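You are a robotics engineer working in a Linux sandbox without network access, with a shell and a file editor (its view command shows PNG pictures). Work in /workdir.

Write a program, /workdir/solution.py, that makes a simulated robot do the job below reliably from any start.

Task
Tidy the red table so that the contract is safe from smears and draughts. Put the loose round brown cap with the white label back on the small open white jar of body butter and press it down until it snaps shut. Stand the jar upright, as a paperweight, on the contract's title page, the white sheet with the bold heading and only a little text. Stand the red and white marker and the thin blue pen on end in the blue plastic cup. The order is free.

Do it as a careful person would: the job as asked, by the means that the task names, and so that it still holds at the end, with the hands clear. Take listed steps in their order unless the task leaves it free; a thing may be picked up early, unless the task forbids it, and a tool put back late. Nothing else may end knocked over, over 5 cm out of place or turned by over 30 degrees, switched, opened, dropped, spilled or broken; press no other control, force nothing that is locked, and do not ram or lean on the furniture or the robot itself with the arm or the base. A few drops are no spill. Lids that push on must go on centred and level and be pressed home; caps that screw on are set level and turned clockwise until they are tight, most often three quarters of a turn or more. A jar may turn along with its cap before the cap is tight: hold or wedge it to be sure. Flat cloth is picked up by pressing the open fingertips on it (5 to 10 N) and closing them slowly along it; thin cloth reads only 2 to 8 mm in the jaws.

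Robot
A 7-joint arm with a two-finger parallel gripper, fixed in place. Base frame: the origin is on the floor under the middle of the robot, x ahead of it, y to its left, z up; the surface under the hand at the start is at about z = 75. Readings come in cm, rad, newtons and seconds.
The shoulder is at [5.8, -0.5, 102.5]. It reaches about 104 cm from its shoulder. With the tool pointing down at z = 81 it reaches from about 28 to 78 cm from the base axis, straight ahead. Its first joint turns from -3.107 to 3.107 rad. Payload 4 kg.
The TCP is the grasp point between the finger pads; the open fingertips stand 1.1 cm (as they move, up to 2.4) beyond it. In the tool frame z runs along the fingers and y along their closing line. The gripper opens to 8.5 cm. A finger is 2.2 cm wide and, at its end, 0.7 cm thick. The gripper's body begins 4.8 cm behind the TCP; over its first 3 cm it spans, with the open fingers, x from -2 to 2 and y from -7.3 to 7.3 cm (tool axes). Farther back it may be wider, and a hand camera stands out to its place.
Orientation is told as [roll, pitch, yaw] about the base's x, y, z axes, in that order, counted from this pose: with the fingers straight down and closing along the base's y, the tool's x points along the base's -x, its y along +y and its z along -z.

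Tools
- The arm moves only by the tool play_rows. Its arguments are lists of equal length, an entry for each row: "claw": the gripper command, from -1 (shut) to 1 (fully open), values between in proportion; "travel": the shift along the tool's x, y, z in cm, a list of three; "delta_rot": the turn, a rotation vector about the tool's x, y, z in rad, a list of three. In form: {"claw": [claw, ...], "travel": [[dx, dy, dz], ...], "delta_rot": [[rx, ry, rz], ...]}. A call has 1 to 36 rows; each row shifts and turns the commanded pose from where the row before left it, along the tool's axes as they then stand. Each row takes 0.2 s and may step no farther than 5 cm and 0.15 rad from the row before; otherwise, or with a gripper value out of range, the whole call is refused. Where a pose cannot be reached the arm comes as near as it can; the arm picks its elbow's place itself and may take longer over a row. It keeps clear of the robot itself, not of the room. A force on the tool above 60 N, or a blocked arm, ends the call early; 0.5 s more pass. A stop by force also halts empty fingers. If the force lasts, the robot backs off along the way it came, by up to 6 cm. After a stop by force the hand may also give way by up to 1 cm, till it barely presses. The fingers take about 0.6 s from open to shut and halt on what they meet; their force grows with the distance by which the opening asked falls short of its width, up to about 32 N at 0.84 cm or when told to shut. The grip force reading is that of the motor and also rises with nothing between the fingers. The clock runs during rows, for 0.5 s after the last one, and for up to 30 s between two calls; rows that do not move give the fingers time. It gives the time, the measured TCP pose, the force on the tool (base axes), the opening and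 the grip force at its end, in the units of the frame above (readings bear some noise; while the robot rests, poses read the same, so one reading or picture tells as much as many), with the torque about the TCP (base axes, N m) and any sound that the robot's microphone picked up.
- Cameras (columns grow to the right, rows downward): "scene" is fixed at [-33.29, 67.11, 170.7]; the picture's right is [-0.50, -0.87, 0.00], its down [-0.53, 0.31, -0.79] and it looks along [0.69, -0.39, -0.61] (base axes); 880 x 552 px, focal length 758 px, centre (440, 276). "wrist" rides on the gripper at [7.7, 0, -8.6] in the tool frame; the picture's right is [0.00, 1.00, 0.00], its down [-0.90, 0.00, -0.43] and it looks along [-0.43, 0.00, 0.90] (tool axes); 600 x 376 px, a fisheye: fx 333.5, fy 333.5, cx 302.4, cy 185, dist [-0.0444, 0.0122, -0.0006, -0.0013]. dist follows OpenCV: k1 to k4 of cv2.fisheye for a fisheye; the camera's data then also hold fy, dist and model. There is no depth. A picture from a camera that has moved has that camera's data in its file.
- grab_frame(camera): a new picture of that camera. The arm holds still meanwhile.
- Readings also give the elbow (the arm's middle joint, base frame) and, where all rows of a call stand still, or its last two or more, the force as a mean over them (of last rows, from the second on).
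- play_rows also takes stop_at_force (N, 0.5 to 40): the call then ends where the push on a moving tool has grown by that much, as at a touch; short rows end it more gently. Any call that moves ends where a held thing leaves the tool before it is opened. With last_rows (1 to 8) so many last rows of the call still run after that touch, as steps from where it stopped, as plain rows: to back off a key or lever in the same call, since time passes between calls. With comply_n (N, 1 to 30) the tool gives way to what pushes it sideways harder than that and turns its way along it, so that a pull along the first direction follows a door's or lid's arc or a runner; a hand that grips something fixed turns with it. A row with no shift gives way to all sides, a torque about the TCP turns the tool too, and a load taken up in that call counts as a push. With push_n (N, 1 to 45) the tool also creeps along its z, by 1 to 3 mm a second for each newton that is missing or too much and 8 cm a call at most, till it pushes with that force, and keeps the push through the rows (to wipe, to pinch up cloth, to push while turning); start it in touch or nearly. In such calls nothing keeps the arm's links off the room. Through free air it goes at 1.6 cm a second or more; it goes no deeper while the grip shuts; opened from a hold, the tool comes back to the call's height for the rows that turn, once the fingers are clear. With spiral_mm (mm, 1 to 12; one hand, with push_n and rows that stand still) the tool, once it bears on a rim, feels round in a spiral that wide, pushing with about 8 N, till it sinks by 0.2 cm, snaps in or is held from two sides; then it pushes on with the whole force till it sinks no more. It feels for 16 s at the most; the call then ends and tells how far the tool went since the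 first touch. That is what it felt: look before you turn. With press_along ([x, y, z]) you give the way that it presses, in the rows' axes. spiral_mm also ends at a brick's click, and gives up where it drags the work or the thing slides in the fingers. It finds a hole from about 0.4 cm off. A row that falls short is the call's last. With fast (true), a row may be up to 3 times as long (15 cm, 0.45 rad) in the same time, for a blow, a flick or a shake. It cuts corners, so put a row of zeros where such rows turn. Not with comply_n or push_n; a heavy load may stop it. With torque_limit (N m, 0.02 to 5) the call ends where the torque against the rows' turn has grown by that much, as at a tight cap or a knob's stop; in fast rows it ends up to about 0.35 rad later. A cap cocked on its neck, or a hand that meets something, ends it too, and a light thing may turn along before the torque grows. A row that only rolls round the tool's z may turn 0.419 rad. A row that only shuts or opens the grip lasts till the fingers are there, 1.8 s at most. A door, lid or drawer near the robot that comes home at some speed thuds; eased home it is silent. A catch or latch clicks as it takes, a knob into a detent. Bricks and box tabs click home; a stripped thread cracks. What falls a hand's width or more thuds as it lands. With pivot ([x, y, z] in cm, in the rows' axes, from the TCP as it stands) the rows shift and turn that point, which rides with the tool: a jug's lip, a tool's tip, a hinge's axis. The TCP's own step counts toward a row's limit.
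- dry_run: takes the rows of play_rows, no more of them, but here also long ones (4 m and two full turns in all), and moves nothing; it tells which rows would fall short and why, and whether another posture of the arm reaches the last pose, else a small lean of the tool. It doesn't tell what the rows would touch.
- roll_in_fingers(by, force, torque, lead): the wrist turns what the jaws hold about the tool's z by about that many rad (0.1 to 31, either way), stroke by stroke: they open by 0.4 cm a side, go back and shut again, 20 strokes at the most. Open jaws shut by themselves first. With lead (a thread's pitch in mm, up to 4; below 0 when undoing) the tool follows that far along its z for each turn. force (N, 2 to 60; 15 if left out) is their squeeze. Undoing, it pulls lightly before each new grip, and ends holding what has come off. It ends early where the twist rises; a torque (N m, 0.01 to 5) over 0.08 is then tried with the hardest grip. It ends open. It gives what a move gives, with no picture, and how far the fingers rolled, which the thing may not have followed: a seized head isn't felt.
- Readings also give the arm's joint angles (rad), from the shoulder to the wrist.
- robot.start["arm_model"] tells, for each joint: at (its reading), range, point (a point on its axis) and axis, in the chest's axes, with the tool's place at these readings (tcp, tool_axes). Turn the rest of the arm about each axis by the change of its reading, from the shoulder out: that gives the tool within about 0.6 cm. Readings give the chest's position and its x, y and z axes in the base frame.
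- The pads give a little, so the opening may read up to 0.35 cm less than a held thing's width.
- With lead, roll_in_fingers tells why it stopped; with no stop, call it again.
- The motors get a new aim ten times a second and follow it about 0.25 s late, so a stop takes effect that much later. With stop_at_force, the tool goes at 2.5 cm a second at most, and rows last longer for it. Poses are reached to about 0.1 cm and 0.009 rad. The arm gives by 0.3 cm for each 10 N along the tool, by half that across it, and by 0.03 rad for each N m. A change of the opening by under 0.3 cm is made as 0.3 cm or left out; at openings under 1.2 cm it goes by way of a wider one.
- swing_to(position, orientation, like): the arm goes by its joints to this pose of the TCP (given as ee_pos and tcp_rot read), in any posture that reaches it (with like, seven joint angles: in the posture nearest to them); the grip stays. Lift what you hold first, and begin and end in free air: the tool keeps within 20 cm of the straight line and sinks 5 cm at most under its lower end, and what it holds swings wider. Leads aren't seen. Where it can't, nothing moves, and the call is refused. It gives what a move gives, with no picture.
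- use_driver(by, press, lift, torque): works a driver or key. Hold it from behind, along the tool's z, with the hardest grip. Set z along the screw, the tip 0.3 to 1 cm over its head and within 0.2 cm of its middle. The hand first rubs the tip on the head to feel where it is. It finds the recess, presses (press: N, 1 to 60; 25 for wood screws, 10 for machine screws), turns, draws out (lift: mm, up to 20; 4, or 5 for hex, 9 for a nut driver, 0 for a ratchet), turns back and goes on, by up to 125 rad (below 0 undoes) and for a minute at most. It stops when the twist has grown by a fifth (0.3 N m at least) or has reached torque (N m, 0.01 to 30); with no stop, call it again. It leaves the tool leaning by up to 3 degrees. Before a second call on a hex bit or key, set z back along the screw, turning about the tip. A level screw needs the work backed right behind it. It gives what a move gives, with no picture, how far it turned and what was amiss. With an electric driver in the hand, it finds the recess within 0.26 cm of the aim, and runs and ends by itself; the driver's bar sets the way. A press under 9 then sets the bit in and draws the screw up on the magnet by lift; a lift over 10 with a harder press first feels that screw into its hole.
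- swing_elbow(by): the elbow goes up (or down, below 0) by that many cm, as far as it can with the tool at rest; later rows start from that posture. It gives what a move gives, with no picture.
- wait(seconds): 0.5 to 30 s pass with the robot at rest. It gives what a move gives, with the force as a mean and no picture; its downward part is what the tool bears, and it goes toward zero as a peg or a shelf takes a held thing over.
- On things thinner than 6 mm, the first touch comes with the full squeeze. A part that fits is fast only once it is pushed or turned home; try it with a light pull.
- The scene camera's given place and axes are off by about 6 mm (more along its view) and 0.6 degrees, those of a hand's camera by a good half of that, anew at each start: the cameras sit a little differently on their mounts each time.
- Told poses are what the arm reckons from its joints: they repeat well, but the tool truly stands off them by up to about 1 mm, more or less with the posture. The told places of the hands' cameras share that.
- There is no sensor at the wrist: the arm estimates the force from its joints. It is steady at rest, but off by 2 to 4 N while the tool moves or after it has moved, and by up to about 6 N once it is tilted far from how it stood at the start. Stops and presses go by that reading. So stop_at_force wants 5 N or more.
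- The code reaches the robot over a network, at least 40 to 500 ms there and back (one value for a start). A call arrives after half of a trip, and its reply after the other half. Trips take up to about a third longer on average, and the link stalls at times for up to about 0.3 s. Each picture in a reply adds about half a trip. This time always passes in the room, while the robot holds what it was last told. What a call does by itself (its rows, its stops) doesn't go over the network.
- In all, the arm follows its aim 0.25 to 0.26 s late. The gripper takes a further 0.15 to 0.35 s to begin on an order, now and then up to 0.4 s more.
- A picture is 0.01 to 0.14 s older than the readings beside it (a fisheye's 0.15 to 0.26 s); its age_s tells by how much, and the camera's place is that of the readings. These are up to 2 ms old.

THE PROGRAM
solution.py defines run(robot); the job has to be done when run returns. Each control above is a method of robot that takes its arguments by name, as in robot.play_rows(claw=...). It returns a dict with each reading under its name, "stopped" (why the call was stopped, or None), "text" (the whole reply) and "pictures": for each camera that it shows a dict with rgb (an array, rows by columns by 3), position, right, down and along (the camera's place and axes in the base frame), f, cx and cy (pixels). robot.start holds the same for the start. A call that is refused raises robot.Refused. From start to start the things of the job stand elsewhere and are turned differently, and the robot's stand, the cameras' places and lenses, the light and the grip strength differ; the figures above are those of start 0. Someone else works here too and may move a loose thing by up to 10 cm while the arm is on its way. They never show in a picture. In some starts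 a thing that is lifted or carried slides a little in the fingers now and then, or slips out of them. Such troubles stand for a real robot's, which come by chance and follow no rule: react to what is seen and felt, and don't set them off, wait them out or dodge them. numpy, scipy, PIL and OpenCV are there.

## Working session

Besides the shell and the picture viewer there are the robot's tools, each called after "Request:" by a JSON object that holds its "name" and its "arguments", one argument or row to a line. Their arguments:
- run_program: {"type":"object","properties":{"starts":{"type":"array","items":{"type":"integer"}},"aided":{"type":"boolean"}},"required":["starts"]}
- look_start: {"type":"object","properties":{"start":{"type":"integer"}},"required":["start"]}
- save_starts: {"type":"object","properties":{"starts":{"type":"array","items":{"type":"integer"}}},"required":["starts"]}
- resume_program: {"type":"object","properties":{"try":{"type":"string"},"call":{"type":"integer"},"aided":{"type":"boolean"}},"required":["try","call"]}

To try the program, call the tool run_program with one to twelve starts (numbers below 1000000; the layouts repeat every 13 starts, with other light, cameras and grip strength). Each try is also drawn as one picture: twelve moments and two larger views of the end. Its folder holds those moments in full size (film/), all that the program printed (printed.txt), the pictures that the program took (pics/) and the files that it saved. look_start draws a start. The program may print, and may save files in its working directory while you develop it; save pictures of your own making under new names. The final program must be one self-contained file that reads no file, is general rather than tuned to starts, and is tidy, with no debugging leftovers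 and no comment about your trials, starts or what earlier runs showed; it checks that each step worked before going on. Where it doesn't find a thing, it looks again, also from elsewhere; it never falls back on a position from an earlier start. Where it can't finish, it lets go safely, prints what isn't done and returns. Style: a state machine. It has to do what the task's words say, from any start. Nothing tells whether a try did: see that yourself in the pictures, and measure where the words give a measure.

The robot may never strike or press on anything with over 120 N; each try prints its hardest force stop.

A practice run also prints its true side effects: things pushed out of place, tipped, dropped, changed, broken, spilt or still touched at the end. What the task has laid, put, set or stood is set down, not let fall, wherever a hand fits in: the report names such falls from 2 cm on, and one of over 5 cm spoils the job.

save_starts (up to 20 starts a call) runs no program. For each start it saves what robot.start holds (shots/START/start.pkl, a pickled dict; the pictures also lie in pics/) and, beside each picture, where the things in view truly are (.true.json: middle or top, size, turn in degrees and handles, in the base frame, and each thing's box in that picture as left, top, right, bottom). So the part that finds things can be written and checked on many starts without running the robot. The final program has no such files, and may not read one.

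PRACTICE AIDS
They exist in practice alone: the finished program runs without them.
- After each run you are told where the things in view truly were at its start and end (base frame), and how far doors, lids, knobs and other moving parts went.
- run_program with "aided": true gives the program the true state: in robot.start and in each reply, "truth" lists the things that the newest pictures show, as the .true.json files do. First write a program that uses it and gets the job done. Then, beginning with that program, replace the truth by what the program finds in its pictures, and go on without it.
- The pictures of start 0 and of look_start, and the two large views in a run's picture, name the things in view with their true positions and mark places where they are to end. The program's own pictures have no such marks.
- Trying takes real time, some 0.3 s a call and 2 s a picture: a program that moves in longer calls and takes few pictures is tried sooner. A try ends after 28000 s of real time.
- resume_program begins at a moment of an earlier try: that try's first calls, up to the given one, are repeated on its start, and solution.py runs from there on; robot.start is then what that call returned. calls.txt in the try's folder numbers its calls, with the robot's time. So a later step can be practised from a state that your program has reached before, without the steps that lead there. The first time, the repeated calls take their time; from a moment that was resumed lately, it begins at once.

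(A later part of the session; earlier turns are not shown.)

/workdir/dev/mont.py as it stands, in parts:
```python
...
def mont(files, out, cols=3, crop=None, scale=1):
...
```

View /workdir/runs/007_start13/film.png

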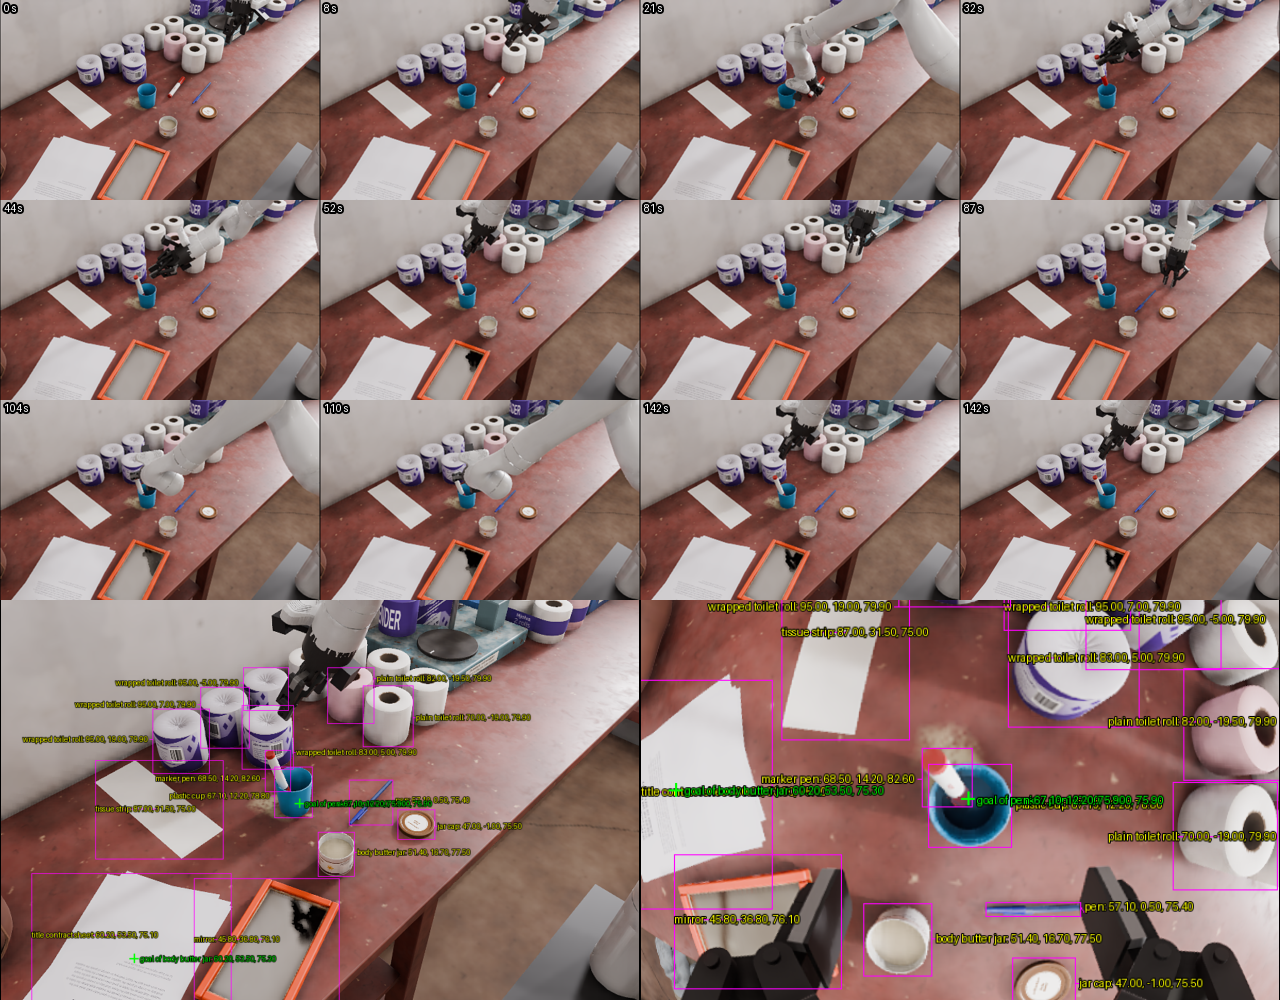

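```bash
cd /workdir; ls; ls src dev runs; cat src/a_head.py
```

```text
dev
pics
runs
shots
solution.py
src
start0
dev:
base.py
build.sh
mont.py
sol.py

runs:
002_start13
003_start13
004_start1
004_start10
004_start11
004_start12
004_start2
004_start3
004_start4
004_start5
004_start6
004_start7
004_start8
004_start9
005_start11
006_start13
007_start0
007_start13
007_start26
007_start39

src:
a_head.py
b_view.py
"""Tidy the red table: cap the jar, stand it on the title page, stand both pens in the cup.

The program is a state machine.  It surveys the table with the wrist camera, picks the next
thing that is not done, does it, and surveys again, so that every step is checked by sight.
Lengths are in cm, angles in rad and places in the base frame unless a name says otherwise.
"""
import itertools
from collections import Counter, namedtuple

import cv2
import numpy as np
from scipy import ndimage
from scipy.optimize import least_squares
from scipy.sparse import coo_matrix
from scipy.sparse.csgraph import dijkstra
from scipy.spatial import cKDTree
from scipy.spatial.transform import Rotation

TABLE = 75.0
UP = np.array([0.0, 0.0, 1.0])
POINTING_DOWN = np.diag([-1.0, 1.0, -1.0])
CAMERA_IN_TOOL = np.array([7.7, 0.0, -8.6])
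CAMERA_LEAN = 0.44                  # the tool's lean at which the wrist camera looks straight down
FULL_OPEN = 8.53
WORK_AREA = (20.0, 104.0, -66.0, 84.0)

CAP_RADIUS, CAP_HEIGHT, LABEL_RADIUS = 3.6, 0.92, 2.1
JAR_RADIUS, JAR_HEIGHT, SHUT_JAR_HEIGHT = 3.2, 4.9, 5.3
CUP_RADIUS, CUP_FOOT_RADIUS, CUP_HEIGHT, CUP_FLOOR = 3.55, 2.7, 7.5, 0.5
PAGE_WIDTH, PAGE_LENGTH = 21.0, 29.7
PenSize = namedtuple("PenSize", "length radius")
PENS = {"marker": PenSize(13.5, 0.9), "pen": PenSize(15.3, 0.42)}


# ---------------------------------------------------------------------------------- geometry

def unit(v):
    v = np.asarray(v, float)
    return v / np.linalg.norm(v, axis=-1, keepdims=True)


def turn(rotvec):
    return Rotation.from_rotvec(rotvec).as_matrix()


def rotvec_of(matrix):
    return Rotation.from_matrix(matrix).as_rotvec()


def about(axis, angle):
    """Rotation matrices about the base's x (0), y (1) or z (2)."""
    angle = np.asarray(angle, float)
    i, j = (axis + 1) % 3, (axis + 2) % 3
    m = np.zeros(angle.shape + (3, 3))
    m[..., axis, axis] = 1.0
    m[..., i, i] = m[..., j, j] = np.cos(angle)
    m[..., j, i], m[..., i, j] = np.sin(angle), -np.sin(angle)
    return m


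def apply(matrix, v):
    return np.einsum("...ij,...j->...i", matrix, v)


def heading(azimuth):
    return np.stack([np.cos(azimuth), np.sin(azimuth), np.zeros_like(azimuth, float)], -1)


def azimuth_of(v):
    return np.arctan2(v[..., 1], v[..., 0])


def wrap(angle):
    return (angle + np.pi) % (2 * np.pi) - np.pi


def tool_axes(azimuth, lean=0.0):
    """The tool with its camera toward `azimuth` and its fingers leaning that way by `lean`."""
    return about(2, np.add(azimuth, np.pi)) @ about(1, lean) @ POINTING_DOWN


def at_height(place, height):
    return np.array([place[0], place[1], TABLE + height])


def gap_between(a, b):
    return float(np.hypot(a[0] - b[0], a[1] - b[1]))


def circle(centre, radius, count=48):
    return centre + radius * heading(np.arange(count) * 2 * np.pi / count)


def finger_reach(opening):
    """How far the fingertips stand beyond the TCP."""
    return np.interp(opening, [0, 2, 4, 6.4, 7.2, 8.5], [2.4, 2.4, 2.25, 1.83, 1.56, 1.08])


def finger_balls(opening):
    """The fingers and their links as balls: rows of x, y, z, radius in the tool frame."""
    half, tip = opening / 2, finger_reach(opening)
    pads = [(x, half + 0.55, tip - z, 0.65) for x in (-0.5, 0.5) for z in (0.65, 1.6, 2.6, 3.6)]
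    joint = np.array([half + 2.5, tip - 4.9])
    knuckle = np.array([5.4 + 0.12 * opening, -6.6 - 0.025 * opening ** 2])
    links = [(x, *(joint + (knuckle - joint) * s), 1.0) for x in (-0.6, 0.6) for s in (0, 0.33, 0.67, 1)]
    inner = [(x, half + 1.0, tip - 4.6, 0.95) for x in (-1.0, 1.0)]
    side = np.array(pads + links + inner)
    return np.vstack([side, side * [1, -1, 1, 1]])


def hand_balls(opening):
    """The whole hand with its cameras and the wrist as balls."""
    body = [(0, -2, -7, 2.4), (0, 2, -7, 2.4), (8.2, 0, -9.8, 1.9), (5, 0, -11.3, 1.2),
            (-4.3, 0, -9.5, 1.8), (-4.3, 0, -11, 1.8)]
    body += [(5.7, y, -15.2, 2.2) for y in (-3, 0, 3)]
    body += [(0, 0, z, 4.2) for z in (-12.5, -16, -20, -24, -28, -31)]
    return np.vstack([finger_balls(opening), body])


class Arm:
    """Closed-form kinematics of the shoulder-elbow-wrist arm, for judging and choosing postures."""

    SWIVELS = np.radians([0, 15, -15, 30, -30, 45, -45])

    def __init__(self, start):
        model = start["arm_model"]
        points = np.array(model["point"]) + start["chest position"]
        tcp = np.array(model["tcp"]) + start["chest position"]
        self.shoulder = np.array([points[0][0], points[0][1], points[1][2]])
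        self.upper, self.fore, self.hand = np.linalg.norm(np.diff([*points[1::2], tcp], axis=0), axis=1)
        self.limits = np.array(model["range"])

    def azimuth(self, place):
        return azimuth_of(np.asarray(place) - self.shoulder)

    def joints(self, place, axes, swivel):
        """Joint angles with the elbow up and swung aside by `swivel`, and their room to the limits."""
        line = place - self.hand * axes[..., 2] - self.shoulder
        span = np.linalg.norm(line, axis=-1)
        along = line / span[..., None]
        side = unit(np.cross(UP, along))
        lift = np.cos(swivel) * np.cross(along, side) + np.sin(swivel) * side
        spread = np.clip((self.upper ** 2 + span ** 2 - self.fore ** 2) / (2 * self.upper * span), -1, 1)
        upper = spread[..., None] * along + np.sqrt(1 - spread ** 2)[..., None] * lift
        forward = np.sign((upper[..., :2] * along[..., :2]).sum(-1))
        q1 = azimuth_of(upper * forward[..., None])
        q2 = forward * np.arccos(upper[..., 2])
        frame = about(2, q1) @ about(1, q2)
        fore = apply(frame.swapaxes(-1, -2), unit(line - self.upper * upper))
        q3, q4 = -azimuth_of(fore), np.arccos(np.clip(fore[..., 2], -1, 1))
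        frame = frame @ about(2, -q3) @ about(1, q4)
        wrist = frame.swapaxes(-1, -2) @ axes @ np.diag([-1.0, -1.0, 1.0])
        bend = np.where(wrist[..., 0, 2] < 0, -1.0, 1.0)
        q5 = -np.arctan2(bend * wrist[..., 1, 2], bend * wrist[..., 0, 2])
        q6 = bend * np.arccos(np.clip(wrist[..., 2, 2], -1, 1))
        q7 = -np.arctan2(bend * wrist[..., 2, 1], -bend * wrist[..., 2, 0])
        q = np.stack([q1, q2, q3, q4, q5, q6, q7], -1)
        room = np.minimum(q - self.limits[:, 0], self.limits[:, 1] - q)
        room[..., 3] = np.minimum(room[..., 3], (self.upper + self.fore - 0.3 - span) / 8)
        return q, room.min(-1)

    def posture(self, place, axes):
        """The plainest posture that keeps away from the joint limits."""
        options = [self.joints(place, axes, swivel) for swivel in self.SWIVELS]
        merit = [min(room, 0.3) - 0.1 * abs(swivel) for (_, room), swivel in zip(options, self.SWIVELS)]
        return options[int(np.argmax(merit))][0]

    def room(self, place, axes):
        """Room to the joint limits with the elbow up; below zero the pose is out of reach."""
        return self.joints(place, axes, 0.0)[1]
```

```bash
cd /workdir; cat src/b_view.py; cat dev/build.sh; cat dev/mont.py
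```

```text
# ---------------------------------------------------------------------------------- pictures

class Grid:
    """Square cells on a level plane; rows run along x and columns along y."""

    def __init__(self, area, step):
        self.step, self.corner = step, np.array([area[0], area[2]])
        self.x, self.y = np.meshgrid(np.arange(area[0], area[1], step), np.arange(area[2], area[3], step),
                                     indexing="ij")

    @classmethod
    def around(cls, place, reach, step):
        return cls((place[0] - reach, place[0] + reach, place[1] - reach, place[1] + reach), step)

    def points(self, height):
        return np.dstack([self.x, self.y, np.full_like(self.x, TABLE + height)])

    def place(self, cell):
        return self.corner + np.asarray(cell) * self.step

    def cell(self, place):
        return (np.asarray(place)[..., :2] - self.corner) / self.step


class View:
    """A wrist camera picture with its fisheye model and its colour layers."""

    def __init__(self, picture, opening, mount):
        self.told_place = np.array(picture["position"], float)
        self.told_axes = np.column_stack([picture[k] for k in ("right", "down", "along")])
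        self.focal = np.array([picture["f"], picture.get("fy", picture["f"])])
        self.centre = np.array([picture["cx"], picture["cy"]])
        self.lens = np.append(np.array(picture["dist"])[::-1], 1.0)
        self.remount(mount)
        self.rgb = cv2.GaussianBlur(picture["rgb"].astype(np.float32), (0, 0), 0.7)
        self.open_sight = self.beside_fingers(opening)
        red, green, blue = cv2.split(self.rgb)
        level = self.rgb.max(2) + 12
        self.redness = (red - np.maximum(green, blue)) / level
        self.yellowness = (green - blue) / level
        reddish = (self.redness > 0.15) & (np.abs(self.yellowness) < 0.08) & (self.open_sight > 0)
        if reddish.any():
            self.yellowness -= np.median(self.yellowness[reddish])
        self.blueness = (blue - red) / level
        self.paleness = self.rgb.min(2)

    def remount(self, mount):
        """Correct the told pose by the mount's error: a shift and a turn in the camera's axes."""
        self.place = self.told_place + self.told_axes @ mount[:3]
        self.axes = self.told_axes @ turn(mount[3:6])

    def beside_fingers(self, opening):
        mask = np.ones(self.rgb.shape[:2], np.float32)
        camera = np.array([[0, 1, 0], [-np.cos(CAMERA_LEAN), 0, -np.sin(CAMERA_LEAN)],
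                           [-np.sin(CAMERA_LEAN), 0, np.cos(CAMERA_LEAN)]])
        for *ball, radius in finger_balls(opening):
            local = camera @ (ball - CAMERA_IN_TOOL)
            size = self.focal[0] * (radius + 0.55) / np.linalg.norm(local)
            cv2.circle(mask, tuple(int(c) for c in self.image_of(local)), int(size), 0, -1)
        return mask

    def image_of(self, local):
        off = np.hypot(local[..., 0], local[..., 1]) + 1e-9
        angle = np.minimum(np.arctan2(off, local[..., 2]), 1.4)
        return self.centre + self.focal * local[..., :2] * (angle * np.polyval(self.lens, angle ** 2) / off)[..., None]

    def pixels(self, points):
        return self.image_of((points - self.place) @ self.axes)

    def rays(self, pixels):
        flat = (pixels - self.centre) / self.focal
        bent = np.linalg.norm(flat, axis=-1) + 1e-9
        angle = bent
        for _ in range(5):
            angle = bent / np.polyval(self.lens, angle ** 2)
        return np.concatenate([flat * (np.sin(angle) / bent)[..., None], np.cos(angle)[..., None]], -1) @ self.axes.T

    def onto(self, pixels, height):
        """Where the pixels' rays meet the level plane `height` above the table."""
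        rays = self.rays(pixels)
        return self.place + rays * ((TABLE + height - self.place[2]) / np.minimum(rays[..., 2], -0.02))[..., None]

    @staticmethod
    def read(layer, pixels):
        flat = pixels.astype(np.float32).reshape(-1, pixels.shape[-2], 2)
        values = cv2.remap(layer.astype(np.float32), flat, None, cv2.INTER_LINEAR)
        return values.reshape(pixels.shape[:-1] + layer.shape[2:])

    def sees(self, pixels):
        return self.read(self.open_sight, pixels) > 0.99

    def bare_table(self):
        """Pixels in the table's colour, its small specks included."""
        red = (self.redness > 0.11) & (self.redness < 0.52) & (np.abs(self.yellowness) < 0.06)
        return cv2.morphologyEx(red.astype(np.uint8), cv2.MORPH_CLOSE, np.ones((5, 5), np.uint8))


def peaks(score, least, spacing):
    """Cells where the score is locally highest, best first."""
    cells = np.argwhere((score > least) & (score == ndimage.maximum_filter(score, spacing)))
    return cells[np.argsort(-score[tuple(cells.T)])]


def table_specks(view):
    """Pixels of the small light specks in the table's paint."""
    grid = Grid((25, 90, -45, 45), 0.12)
    pixels = view.pixels(grid.points(0))
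    green = np.log(view.read(view.rgb[..., 1], pixels) + 10)
    spot = cv2.GaussianBlur(green, (0, 0), 2.0) - cv2.GaussianBlur(green, (0, 0), 5.0)
    bare = view.read(view.bare_table() * view.open_sight, pixels)
    usable = (cv2.blur(bare, (27, 27)) > 0.93) & (ndimage.minimum_filter(view.sees(pixels), 27))
    cells = [c for c in peaks(spot, 0.025, 13) if usable[tuple(c)] and 0 < min(*c, *(spot.shape - c - 1))]
    exact = []
    for i, j in cells:
        lines = spot[i - 1:i + 2, j], spot[i, j - 1:j + 2]
        shift = [0.5 * (a - c) / min(a - 2 * b + c, -1e-9) for a, b, c in lines]
        exact.append(at_height(grid.place(np.add((i, j), shift)), 0))
    return view.pixels(np.reshape(exact, (-1, 3)))


def calibrate(views):
    """The camera mount's error, from making the table's specks agree between the views."""
    specks = [table_specks(view) for view in views]
    spread = np.array([0.3, 0.3, 0.3, 0.006, 0.006, 0.006])
    mount = np.zeros(6)

    def places(trial):
        for view in views:
            view.remount(trial)
        return [view.onto(pixels, 0)[:, :2] for view, pixels in zip(views, specks)]

    def misfit(trial, pairs):
        now = places(trial)
        return np.concatenate([(now[a][i] - now[b][j]).ravel() / 0.06 for a, i, b, j in pairs] + [trial / spread])

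    for tolerance in (1.6, 0.6, 0.25):
        now, pairs = places(mount), []
        for a, b in itertools.combinations(range(len(views)), 2):
            if len(now[a]) and len(now[b]):
                distance, nearest = cKDTree(now[b]).query(now[a])
                pairs.append((a, np.flatnonzero(distance < tolerance), b, nearest[distance < tolerance]))
        mount = least_squares(misfit, mount, args=(pairs,), x_scale=spread, loss="soft_l1").x
    for view in views:
        view.remount(mount)
    return mount

#!/bin/bash
cd /workdir; cat src/[a-z]_*.py > dev/sol.py
import sys, glob, numpy as np, cv2
from PIL import Image
def mont(files, out, cols=3, crop=None, scale=1):
    ims=[]
    for f in files:
        a=np.array(Image.open(f).convert('RGB'))
        if crop: a=a[crop[1]:crop[3],crop[0]:crop[2]]
        a=cv2.resize(a,None,fx=scale,fy=scale,interpolation=cv2.INTER_CUBIC if scale>1 else cv2.INTER_AREA)
        cv2.putText(a,f.split('/')[-1][:-4],(4,14),0,.5,(0,255,0),1); ims.append(a)
    while len(ims)%cols: ims.append(ims[0]*0)
    Image.fromarray(np.vstack([np.hstack(ims[i:i+cols]) for i in range(0,len(ims),cols)])).save(out)
if __name__=='__main__':
    mont(sys.argv[4:], sys.argv[1], int(sys.argv[2]), scale=float(sys.argv[3]))
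```

```bash
cd /workdir; cat dev/base.py; cat solution.py | tail -150
```

```text
import numpy as np
import cv2
from scipy.spatial.transform import Rotation as Rot

R_DOWN = np.diag([-1.0, 1.0, -1.0])
CAM_AT = np.array([7.7, 0.0, -8.6])

def rot(v): return Rot.from_rotvec(v).as_matrix()
def rotvec(R): return Rot.from_matrix(R).as_rotvec()
def from_rpy(a): return Rot.from_euler('xyz', a).as_matrix() @ R_DOWN
def to_rpy(R): return Rot.from_matrix(R @ R_DOWN).as_euler('xyz')
def unit(v):
    v = np.asarray(v, float); return v / np.linalg.norm(v)

class Arm:
    def __init__(s, start):
        m = start['arm_model']
        s.at = np.array(m['at']); s.range = np.array(m['range'])
        o = np.array(start['chest position'])
        s.point = np.array(m['point']) + o; s.axis = np.array([unit(a) for a in m['axis']])
        s.tcp = np.array(m['tcp']) + o; s.R = np.array(m['tool_axes']).T
    def fk(s, q):
        R = np.eye(3); t = np.zeros(3); P = []; A = []
        for i in range(7):
            P.append(R @ s.point[i] + t); A.append(R @ s.axis[i])
            Ri = rot(s.axis[i] * (q[i] - s.at[i]))
            t = t + R @ (s.point[i] - Ri @ s.point[i]); R = R @ Ri
        return R @ s.tcp + t, R @ s.R, np.array(P), np.array(A)
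    def ik(s, p, R, q0, n=60):
        q = np.array(q0, float)
        for k in range(n):
            t, Rc, P, A = s.fk(q)
            e = np.r_[(p - t) / 30, rotvec(R @ Rc.T)]
            if np.linalg.norm(e) < 1e-3: return q
            J = np.vstack([np.cross(A, t - P).T / 30, A.T])
            d = J.T @ np.linalg.solve(J @ J.T + 1e-3 * np.eye(6), e)
            d *= min(1, 0.4 / np.abs(d).max())
            q = np.clip(q + d, s.range[:, 0] + .05, s.range[:, 1] - .05)
        return None

def tool(az, tilt=0.0):
    """camera side toward az; tilt leans the fingers toward az"""
    return rot([0, 0, az + np.pi]) @ rot([0, tilt, 0]) @ R_DOWN

class Bot:
    def __init__(s, robot):
        s.robot = robot; s.arm = Arm(robot.start); s.claw = 1.0; s.truth = {}
        s.take(robot.start)
    def take(s, r):
        s.last = r
        for t in r.get('truth', []) or []:
            if isinstance(t, dict): s.truth[t['name']] = t
        if 'ee_pos' in r:
            s.p = np.array(r['ee_pos']); s.R = from_rpy(r['tcp_rot']); s.q = np.array(r['joint angles'])
            s.w = r['gripper_width']; s.F = np.array(r['wrist_force'])
        return r
    def say(s, tag):
        r = s.last
        extra = [l for l in r['text'].split('\n') if l.split(':')[0] not in ('clock','ee_pos','tcp_rot','wrist_force','moment','gripper_width','grasp_force','joint angles','elbow','chest position','chest axes','joints allow a turn about the tool\'s z of','truth')]
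        print(tag, r.get('clock'), r.get('ee_pos'), r.get('tcp_rot'), 'F', r.get('wrist_force'), 'M', r.get('moment'), 'w', r.get('gripper_width'), r.get('grasp_force'), r['stopped'], extra)
    def swing(s, p, R, q0=None):
        p = np.array(p, float); az = np.arctan2(p[1], p[0] - 6)
        q = s.arm.ik(p, R, q0 if q0 is not None else [-az, .4, 0, 1.3, 0, 1.3, 0])
        kw = {} if q is None else dict(like=q.tolist())
        return s.take(s.robot.swing_to(position=p.tolist(), orientation=to_rpy(R).tolist(), **kw))
    def move(s, p, R=None, step=3.0, hold=0, **kw):
        R = s.R if R is None else R; p = np.array(p, float)
        w = rotvec(s.R.T @ R); d = p - s.p
        n = max(1, int(np.ceil(max(np.linalg.norm(d) / step, np.linalg.norm(w) / .12))))
        tr = [((s.R @ rot(w * k / n)).T @ d / n).tolist() for k in range(n)] + [[0, 0, 0]] * hold
        return s.take(s.robot.play_rows(claw=[s.claw] * (n + hold), travel=tr, delta_rot=[(w / n).tolist()] * n + [[0, 0, 0]] * hold, **kw))
    def grip(s, width, n=3):
        s.claw = float(np.clip(width / 4.265 - 1, -1, 1))
        return s.still(n)
    def still(s, n=3, **kw):
        return s.take(s.robot.play_rows(claw=[s.claw] * n, travel=[[0, 0, 0]] * n, delta_rot=[[0, 0, 0]] * n, **kw))
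    def shot(s, cam='wrist'):
        return s.take(s.robot.grab_frame(camera=cam))['pictures'][cam]
    cells = [c for c in peaks(spot, 0.025, 13) if usable[tuple(c)] and 0 < min(*c, *(spot.shape - c - 1))]
    exact = []
    for i, j in cells:
        lines = spot[i - 1:i + 2, j], spot[i, j - 1:j + 2]
        shift = [0.5 * (a - c) / min(a - 2 * b + c, -1e-9) for a, b, c in lines]
        exact.append(at_height(grid.place(np.add((i, j), shift)), 0))
    return view.pixels(np.reshape(exact, (-1, 3)))


def calibrate(views):
    """The camera mount's error, from making the table's specks agree between the views."""
    specks = [table_specks(view) for view in views]
    spread = np.array([0.3, 0.3, 0.3, 0.006, 0.006, 0.006])
    mount = np.zeros(6)

    def places(trial):
        for view in views:
            view.remount(trial)
        return [view.onto(pixels, 0)[:, :2] for view, pixels in zip(views, specks)]

    def misfit(trial, pairs):
        now = places(trial)
        return np.concatenate([(now[a][i] - now[b][j]).ravel() / 0.06 for a, i, b, j in pairs] + [trial / spread])

    for tolerance in (1.6, 0.6, 0.25):
        now, pairs = places(mount), []
        for a, b in itertools.combinations(range(len(views)), 2):
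            if len(now[a]) and len(now[b]):
                distance, nearest = cKDTree(now[b]).query(now[a])
                pairs.append((a, np.flatnonzero(distance < tolerance), b, nearest[distance < tolerance]))
        mount = least_squares(misfit, mount, args=(pairs,), x_scale=spread, loss="soft_l1").x
    for view in views:
        view.remount(mount)
    return mount

import numpy as np
import cv2
from scipy.spatial.transform import Rotation as Rot

R_DOWN = np.diag([-1.0, 1.0, -1.0])
CAM_AT = np.array([7.7, 0.0, -8.6])

def rot(v): return Rot.from_rotvec(v).as_matrix()
def rotvec(R): return Rot.from_matrix(R).as_rotvec()
def from_rpy(a): return Rot.from_euler('xyz', a).as_matrix() @ R_DOWN
def to_rpy(R): return Rot.from_matrix(R @ R_DOWN).as_euler('xyz')
def unit(v):
    v = np.asarray(v, float); return v / np.linalg.norm(v)

class Arm:
    def __init__(s, start):
        m = start['arm_model']
        s.at = np.array(m['at']); s.range = np.array(m['range'])
        o = np.array(start['chest position'])
        s.point = np.array(m['point']) + o; s.axis = np.array([unit(a) for a in m['axis']])
        s.tcp = np.array(m['tcp']) + o; s.R = np.array(m['tool_axes']).T
    def fk(s, q):
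        R = np.eye(3); t = np.zeros(3); P = []; A = []
        for i in range(7):
            P.append(R @ s.point[i] + t); A.append(R @ s.axis[i])
            Ri = rot(s.axis[i] * (q[i] - s.at[i]))
            t = t + R @ (s.point[i] - Ri @ s.point[i]); R = R @ Ri
        return R @ s.tcp + t, R @ s.R, np.array(P), np.array(A)
    def ik(s, p, R, q0, n=60):
        q = np.array(q0, float)
        for k in range(n):
            t, Rc, P, A = s.fk(q)
            e = np.r_[(p - t) / 30, rotvec(R @ Rc.T)]
            if np.linalg.norm(e) < 1e-3: return q
            J = np.vstack([np.cross(A, t - P).T / 30, A.T])
            d = J.T @ np.linalg.solve(J @ J.T + 1e-3 * np.eye(6), e)
            d *= min(1, 0.4 / np.abs(d).max())
            q = np.clip(q + d, s.range[:, 0] + .05, s.range[:, 1] - .05)
        return None

def tool(az, tilt=0.0):
    """camera side toward az; tilt leans the fingers toward az"""
    return rot([0, 0, az + np.pi]) @ rot([0, tilt, 0]) @ R_DOWN

class Bot:
    def __init__(s, robot):
        s.robot = robot; s.arm = Arm(robot.start); s.claw = 1.0; s.truth = {}
        s.take(robot.start)
    def take(s, r):
        s.last = r
        for t in r.get('truth', []) or []:
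            if isinstance(t, dict): s.truth[t['name']] = t
        if 'ee_pos' in r:
            s.p = np.array(r['ee_pos']); s.R = from_rpy(r['tcp_rot']); s.q = np.array(r['joint angles'])
            s.w = r['gripper_width']; s.F = np.array(r['wrist_force'])
        return r
    def say(s, tag):
        r = s.last
        extra = [l for l in r['text'].split('\n') if l.split(':')[0] not in ('clock','ee_pos','tcp_rot','wrist_force','moment','gripper_width','grasp_force','joint angles','elbow','chest position','chest axes','joints allow a turn about the tool\'s z of','truth')]
        print(tag, r.get('clock'), r.get('ee_pos'), r.get('tcp_rot'), 'F', r.get('wrist_force'), 'M', r.get('moment'), 'w', r.get('gripper_width'), r.get('grasp_force'), r['stopped'], extra)
    def swing(s, p, R, q0=None):
        p = np.array(p, float); az = np.arctan2(p[1], p[0] - 6)
        q = s.arm.ik(p, R, q0 if q0 is not None else [-az, .4, 0, 1.3, 0, 1.3, 0])
        kw = {} if q is None else dict(like=q.tolist())
        return s.take(s.robot.swing_to(position=p.tolist(), orientation=to_rpy(R).tolist(), **kw))
    def move(s, p, R=None, step=3.0, hold=0, **kw):
        R = s.R if R is None else R; p = np.array(p, float)
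        w = rotvec(s.R.T @ R); d = p - s.p
        n = max(1, int(np.ceil(max(np.linalg.norm(d) / step, np.linalg.norm(w) / .12))))
        tr = [((s.R @ rot(w * k / n)).T @ d / n).tolist() for k in range(n)] + [[0, 0, 0]] * hold
        return s.take(s.robot.play_rows(claw=[s.claw] * (n + hold), travel=tr, delta_rot=[(w / n).tolist()] * n + [[0, 0, 0]] * hold, **kw))
    def grip(s, width, n=3):
        s.claw = float(np.clip(width / 4.265 - 1, -1, 1))
        return s.still(n)
    def still(s, n=3, **kw):
        return s.take(s.robot.play_rows(claw=[s.claw] * n, travel=[[0, 0, 0]] * n, delta_rot=[[0, 0, 0]] * n, **kw))
    def shot(s, cam='wrist'):
        return s.take(s.robot.grab_frame(camera=cam))['pictures'][cam]

def run(robot):
    np.set_printoptions(precision=2, suppress=True)
    b = Bot(robot); A = Arm2(robot.start)
    rng = np.random.default_rng(int(abs(robot.start['ee_pos'][0] * 1000 + robot.start['ee_pos'][1] * 100)))
    def sw(p, R):
        p = np.array(p, float); q = A.posture(p, R)
        b.take(robot.swing_to(position=p.tolist(), orientation=to_rpy(R).tolist(), like=q.tolist()))
    def tr(tag, n):
        b.shot(); t = b.truth[n]; print('   ', tag, np.array(t['centre'])[:2] - C('plastic cup')[:2], t['centre'][2], t['foot_top_z'], 'cup', C('plastic cup') - cup)
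    C = lambda n: np.array(b.truth[n]['centre'])
    sw([55, 0, 105], tool_axes(0, .44)); b.shot()
    cup = C('plastic cup'); ca = np.arctan2(cup[1], cup[0] - 6)
    for n, L, r, al, g, side in (('marker pen', 13.5, .9, .4, 11, 1), ('pen', 15.3, .42, .35, 13, -1)):
        c = C(n); u = heading(np.radians(b.truth[n]['yaw']))
        if u[1] < 0: u = -u
        if n == 'marker pen': u = -u
        ua = azimuth_of(u); R = tool_axes(ua + np.pi, -al)
        G = at_height(c + u * (L / 2 - g), r); hc = .12 + .95 * np.sin(al)
        p = G - R[:, 2] * (2.4 - (r - hc) / np.cos(al))
        b.grip(2 * r + 1.8); sw(p + [0, 0, 16], R); b.move(p + [0, 0, 2], R); b.move(p - [0, 0, .6], R, step=.15, stop_at_force=5)
        b.move(b.p + [0, 0, .12], R); b.grip(0)
        tip = b.R.T @ (G + u * g - b.p); d = b.R.T @ u
        b.move(b.p + [0, 0, 14], R)
        lam = np.radians(rng.choice([6, 8, 11, 15])); fa = ca + side * .7
        psi = fa
        Rp = turn(np.cross(UP, heading(psi)) * lam) @ about(2, fa + np.pi) @ about(1, np.pi / 2) @ about(2, -ua) @ R
        t = 3.3 - r - .08 - 6.65 * np.tan(lam)
        T = at_height(cup + heading(psi) * t, .85); pp = T - Rp @ tip
        print(n, 'lam', np.degrees(lam), 'foot', t, 'w', b.w)
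        sw(pp + [0, 0, 9] - heading(psi) * .8, Rp); b.move(pp + [0, 0, .4] - heading(psi) * .8, Rp, step=1); b.move(pp + [0, 0, .4], Rp, step=.3)
        b.move(pp + [0, 0, -1], Rp, step=.1, stop_at_force=5); print('   floor', b.p - pp, bool(b.last['stopped'])); tr('held', n)
        w0 = b.w
        for w in (w0 + .4, w0 + 1.2): b.grip(w)
        tr('open', n); b.move(b.p - Rp[:, 2] * 6, Rp, step=1); b.move(b.p + [0, 0, 8], Rp); tr('away', n)
        sw([cup[0] - 3, cup[1], 102], tool_axes(ca, .44)); b.grip(8.5); robot.wait(seconds=20); tr('late', n)
    tr('late', 'marker pen')
```

```bash
cd /workdir; python3 - <<'E'
import pickle, json, numpy as np, sys
sys.path.insert(0,'dev')
from PIL import Image
L=pickle.load(open('runs/004_start1/log.pkl','rb'))
print([ (e['tag']) for e in L])
print(json.dumps(L[-1]['truth'],indent=0)[:200] if not isinstance(L[-1]['truth'],dict) else '')
t=L[-1]['truth']
for k in (t.values() if isinstance(t,dict) else t): print(k)
print(L[0]['pic'].keys())
E
ls runs/004_start1 runs/004_start1/pics
```

```text
['survey', 'survey', 'survey', 'survey', 'survey', 'cal', 'cal', 'pen', 'jar cap', 'marker pen', 'body butter jar', 'plastic cup', 'title contract sheet']

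{'name': 'body butter jar', 'centre': [70.0, 19.7, 77.5], 'size': [6.4, 6.4, 4.9], 'yaw': -165.0, 'tilt': 0, 'foot_top_z': [75.0, 79.9]}
{'name': 'title contract sheet', 'centre': [65.2, 53.5, 75.1], 'corners': [[67.5, 71.5, 75.1], [49.0, 61.7, 75.0], [62.9, 35.5, 75.1], [81.4, 45.3, 75.1]], 'top_z': 75.3, 'own_corners': [[62.9, 35.5, 75.1], [81.4, 45.3, 75.1], [67.5, 71.5, 75.1], [49.0, 61.7, 75.0]], 'lies_open': 1.0}
{'name': 'marker pen', 'centre': [72.4, -2.0, 75.9], 'size': [13.5, 2.0, 1.8], 'yaw': 81.0, 'tilt': 0, 'foot_top_z': [75.0, 76.8]}
{'name': 'cup blue', 'top': [61.7, -0.7, 75.9], 'size': [4.2, 4.2], 'yaw': 6.0}
{'name': 'pen', 'centre': [58.8, -12.8, 75.4], 'size': [15.5, 1.2, 1.0], 'yaw': 14.0, 'tilt': 23, 'foot_top_z': [74.7, 76.1]}
{'name': 'jar cap', 'centre': [52.0, -1.0, 75.5], 'size': [7.2, 7.2, 1.0], 'yaw': 0.0, 'tilt': 0, 'foot_top_z': [75.0, 75.9]}
{'name': 'plastic cup', 'centre': [61.7, -0.7, 78.8], 'size': [7.2, 7.0, 7.5], 'yaw': 6.0, 'tilt': 0, 'foot_top_z': [75.0, 82.5]}
{'name': 'mirror', 'centre': [50.8, 36.8, 76.1], 'size': [13.6, 23.0, 2.2], 'yaw': 22.0, 'tilt': 0, 'foot_top_z': [75.0, 77.2]}
{'name': 'middle contract sheet', 'centre': [65.6, 53.7, 75.1], 'corners': [[69.2, 71.5, 75.0], [50.0, 63.0, 75.0], [62.0, 35.9, 75.1], [81.2, 44.4, 75.1]], 'top_z': 75.2, 'own_corners': [[62.0, 35.9, 75.1], [81.2, 44.4, 75.1], [69.2, 71.5, 75.0], [50.0, 63.0, 75.0]], 'lies_open': 1.0}
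{'name': 'last contract sheet', 'centre': [66.2, 54.0, 75.0], 'corners': [[66.9, 72.2, 75.0], [49.3, 60.7, 75.0], [65.5, 35.8, 75.0], [83.1, 47.3, 75.0]], 'top_z': 75.1, 'own_corners': [[65.5, 35.8, 75.0], [83.1, 47.3, 75.0], [66.9, 72.2, 75.0], [49.3, 60.7, 75.0]], 'lies_open': 1.0}
{'name': 'wrapped toilet roll', 'centre': [100.0, 7.0, 79.9], 'size': [10.4, 10.4, 9.8], 'yaw': -65.0, 'tilt': 0, 'foot_top_z': [75.0, 84.8]}
{'name': 'plain toilet roll', 'centre': [86.0, -32.0, 79.9], 'size': [10.4, 10.4, 9.8], 'yaw': 70.0, 'tilt': 0, 'foot_top_z': [75.0, 84.8]}
{'name': 'roll wrapper turntable', 'centre': [84.0, -54.0, 80.7], 'moves': 'turns', 'axis': [0.0, 0.0, 1.0], 'pivot': [84.0, -54.0, 80.0], 'now': 0.0, 'shut_open': [0.0, 360.0]}
{'name': 'roll wrapper crank', 'centre': [79.6, -72.5, 92.3], 'handles': [[78.0, -72.5, 94.6]], 'moves': 'turns', 'axis': [0.0, 0.0, 1.0], 'pivot': [83.0, -72.5, 88.1], 'now': 0.0, 'shut_open': [0.0, 360.0]}
{'name': 'tissue strip', 'centre': [92.0, 31.5, 75.0], 'corners': [[106.8, 36.9, 75.0], [76.8, 35.9, 75.0], [77.2, 26.1, 75.0], [107.2, 27.1, 75.0]], 'top_z': 75.0, 'own_corners': [[77.2, 26.1, 75.0], [107.2, 27.1, 75.0], [106.8, 36.9, 75.0], [76.8, 35.9, 75.0]], 'lies_open': 1.0}
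{'name': 'rucksack', 'centre': [88.5, 80.6, 96.7], 'size': [26.5, 34.9, 43.4], 'yaw': 4.0, 'tilt': 0, 'foot_top_z': [75.0, 118.4]}
dict_keys(['position', 'right', 'down', 'along', 'f', 'cx', 'cy', 'fy', 'dist', 'model', 'age_s', 'rgb'])
runs/004_start1:
calls.txt
film
film.png
log.pkl
pics
printed.txt
solution.py

runs/004_start1/pics:
000_scene.json
000_scene.png
000_wrist.json
000_wrist.png
004_wrist.json
004_wrist.png
006_wrist.json
006_wrist.png
010_wrist.json
010_wrist.png
012_wrist.json
012_wrist.png
015_wrist.json
015_wrist.png
018_wrist.json
018_wrist.png
021_wrist.json
021_wrist.png
024_wrist.json
024_wrist.png
026_wrist.json
026_wrist.png
028_wrist.json
028_wrist.png
031_wrist.json
031_wrist.png
033_wrist.json
033_wrist.png
036_wrist.json
036_wrist.png
```

View /workdir/start0/pics/000_scene.png

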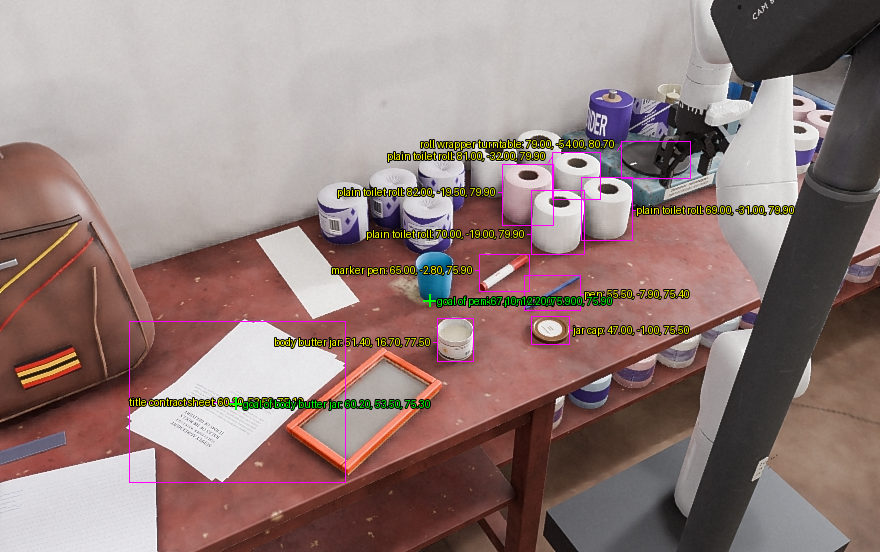

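```bash
cd /workdir; python3 - <<'E'
import sys,glob
sys.path.insert(0,'dev')
from mont import mont
f=sorted(glob.glob('runs/004_start1/pics/0*_wrist.png'))[1:]
mont(f[:12],'pics/m.png',3,scale=0.9)
E
```

```text
(no output)
```

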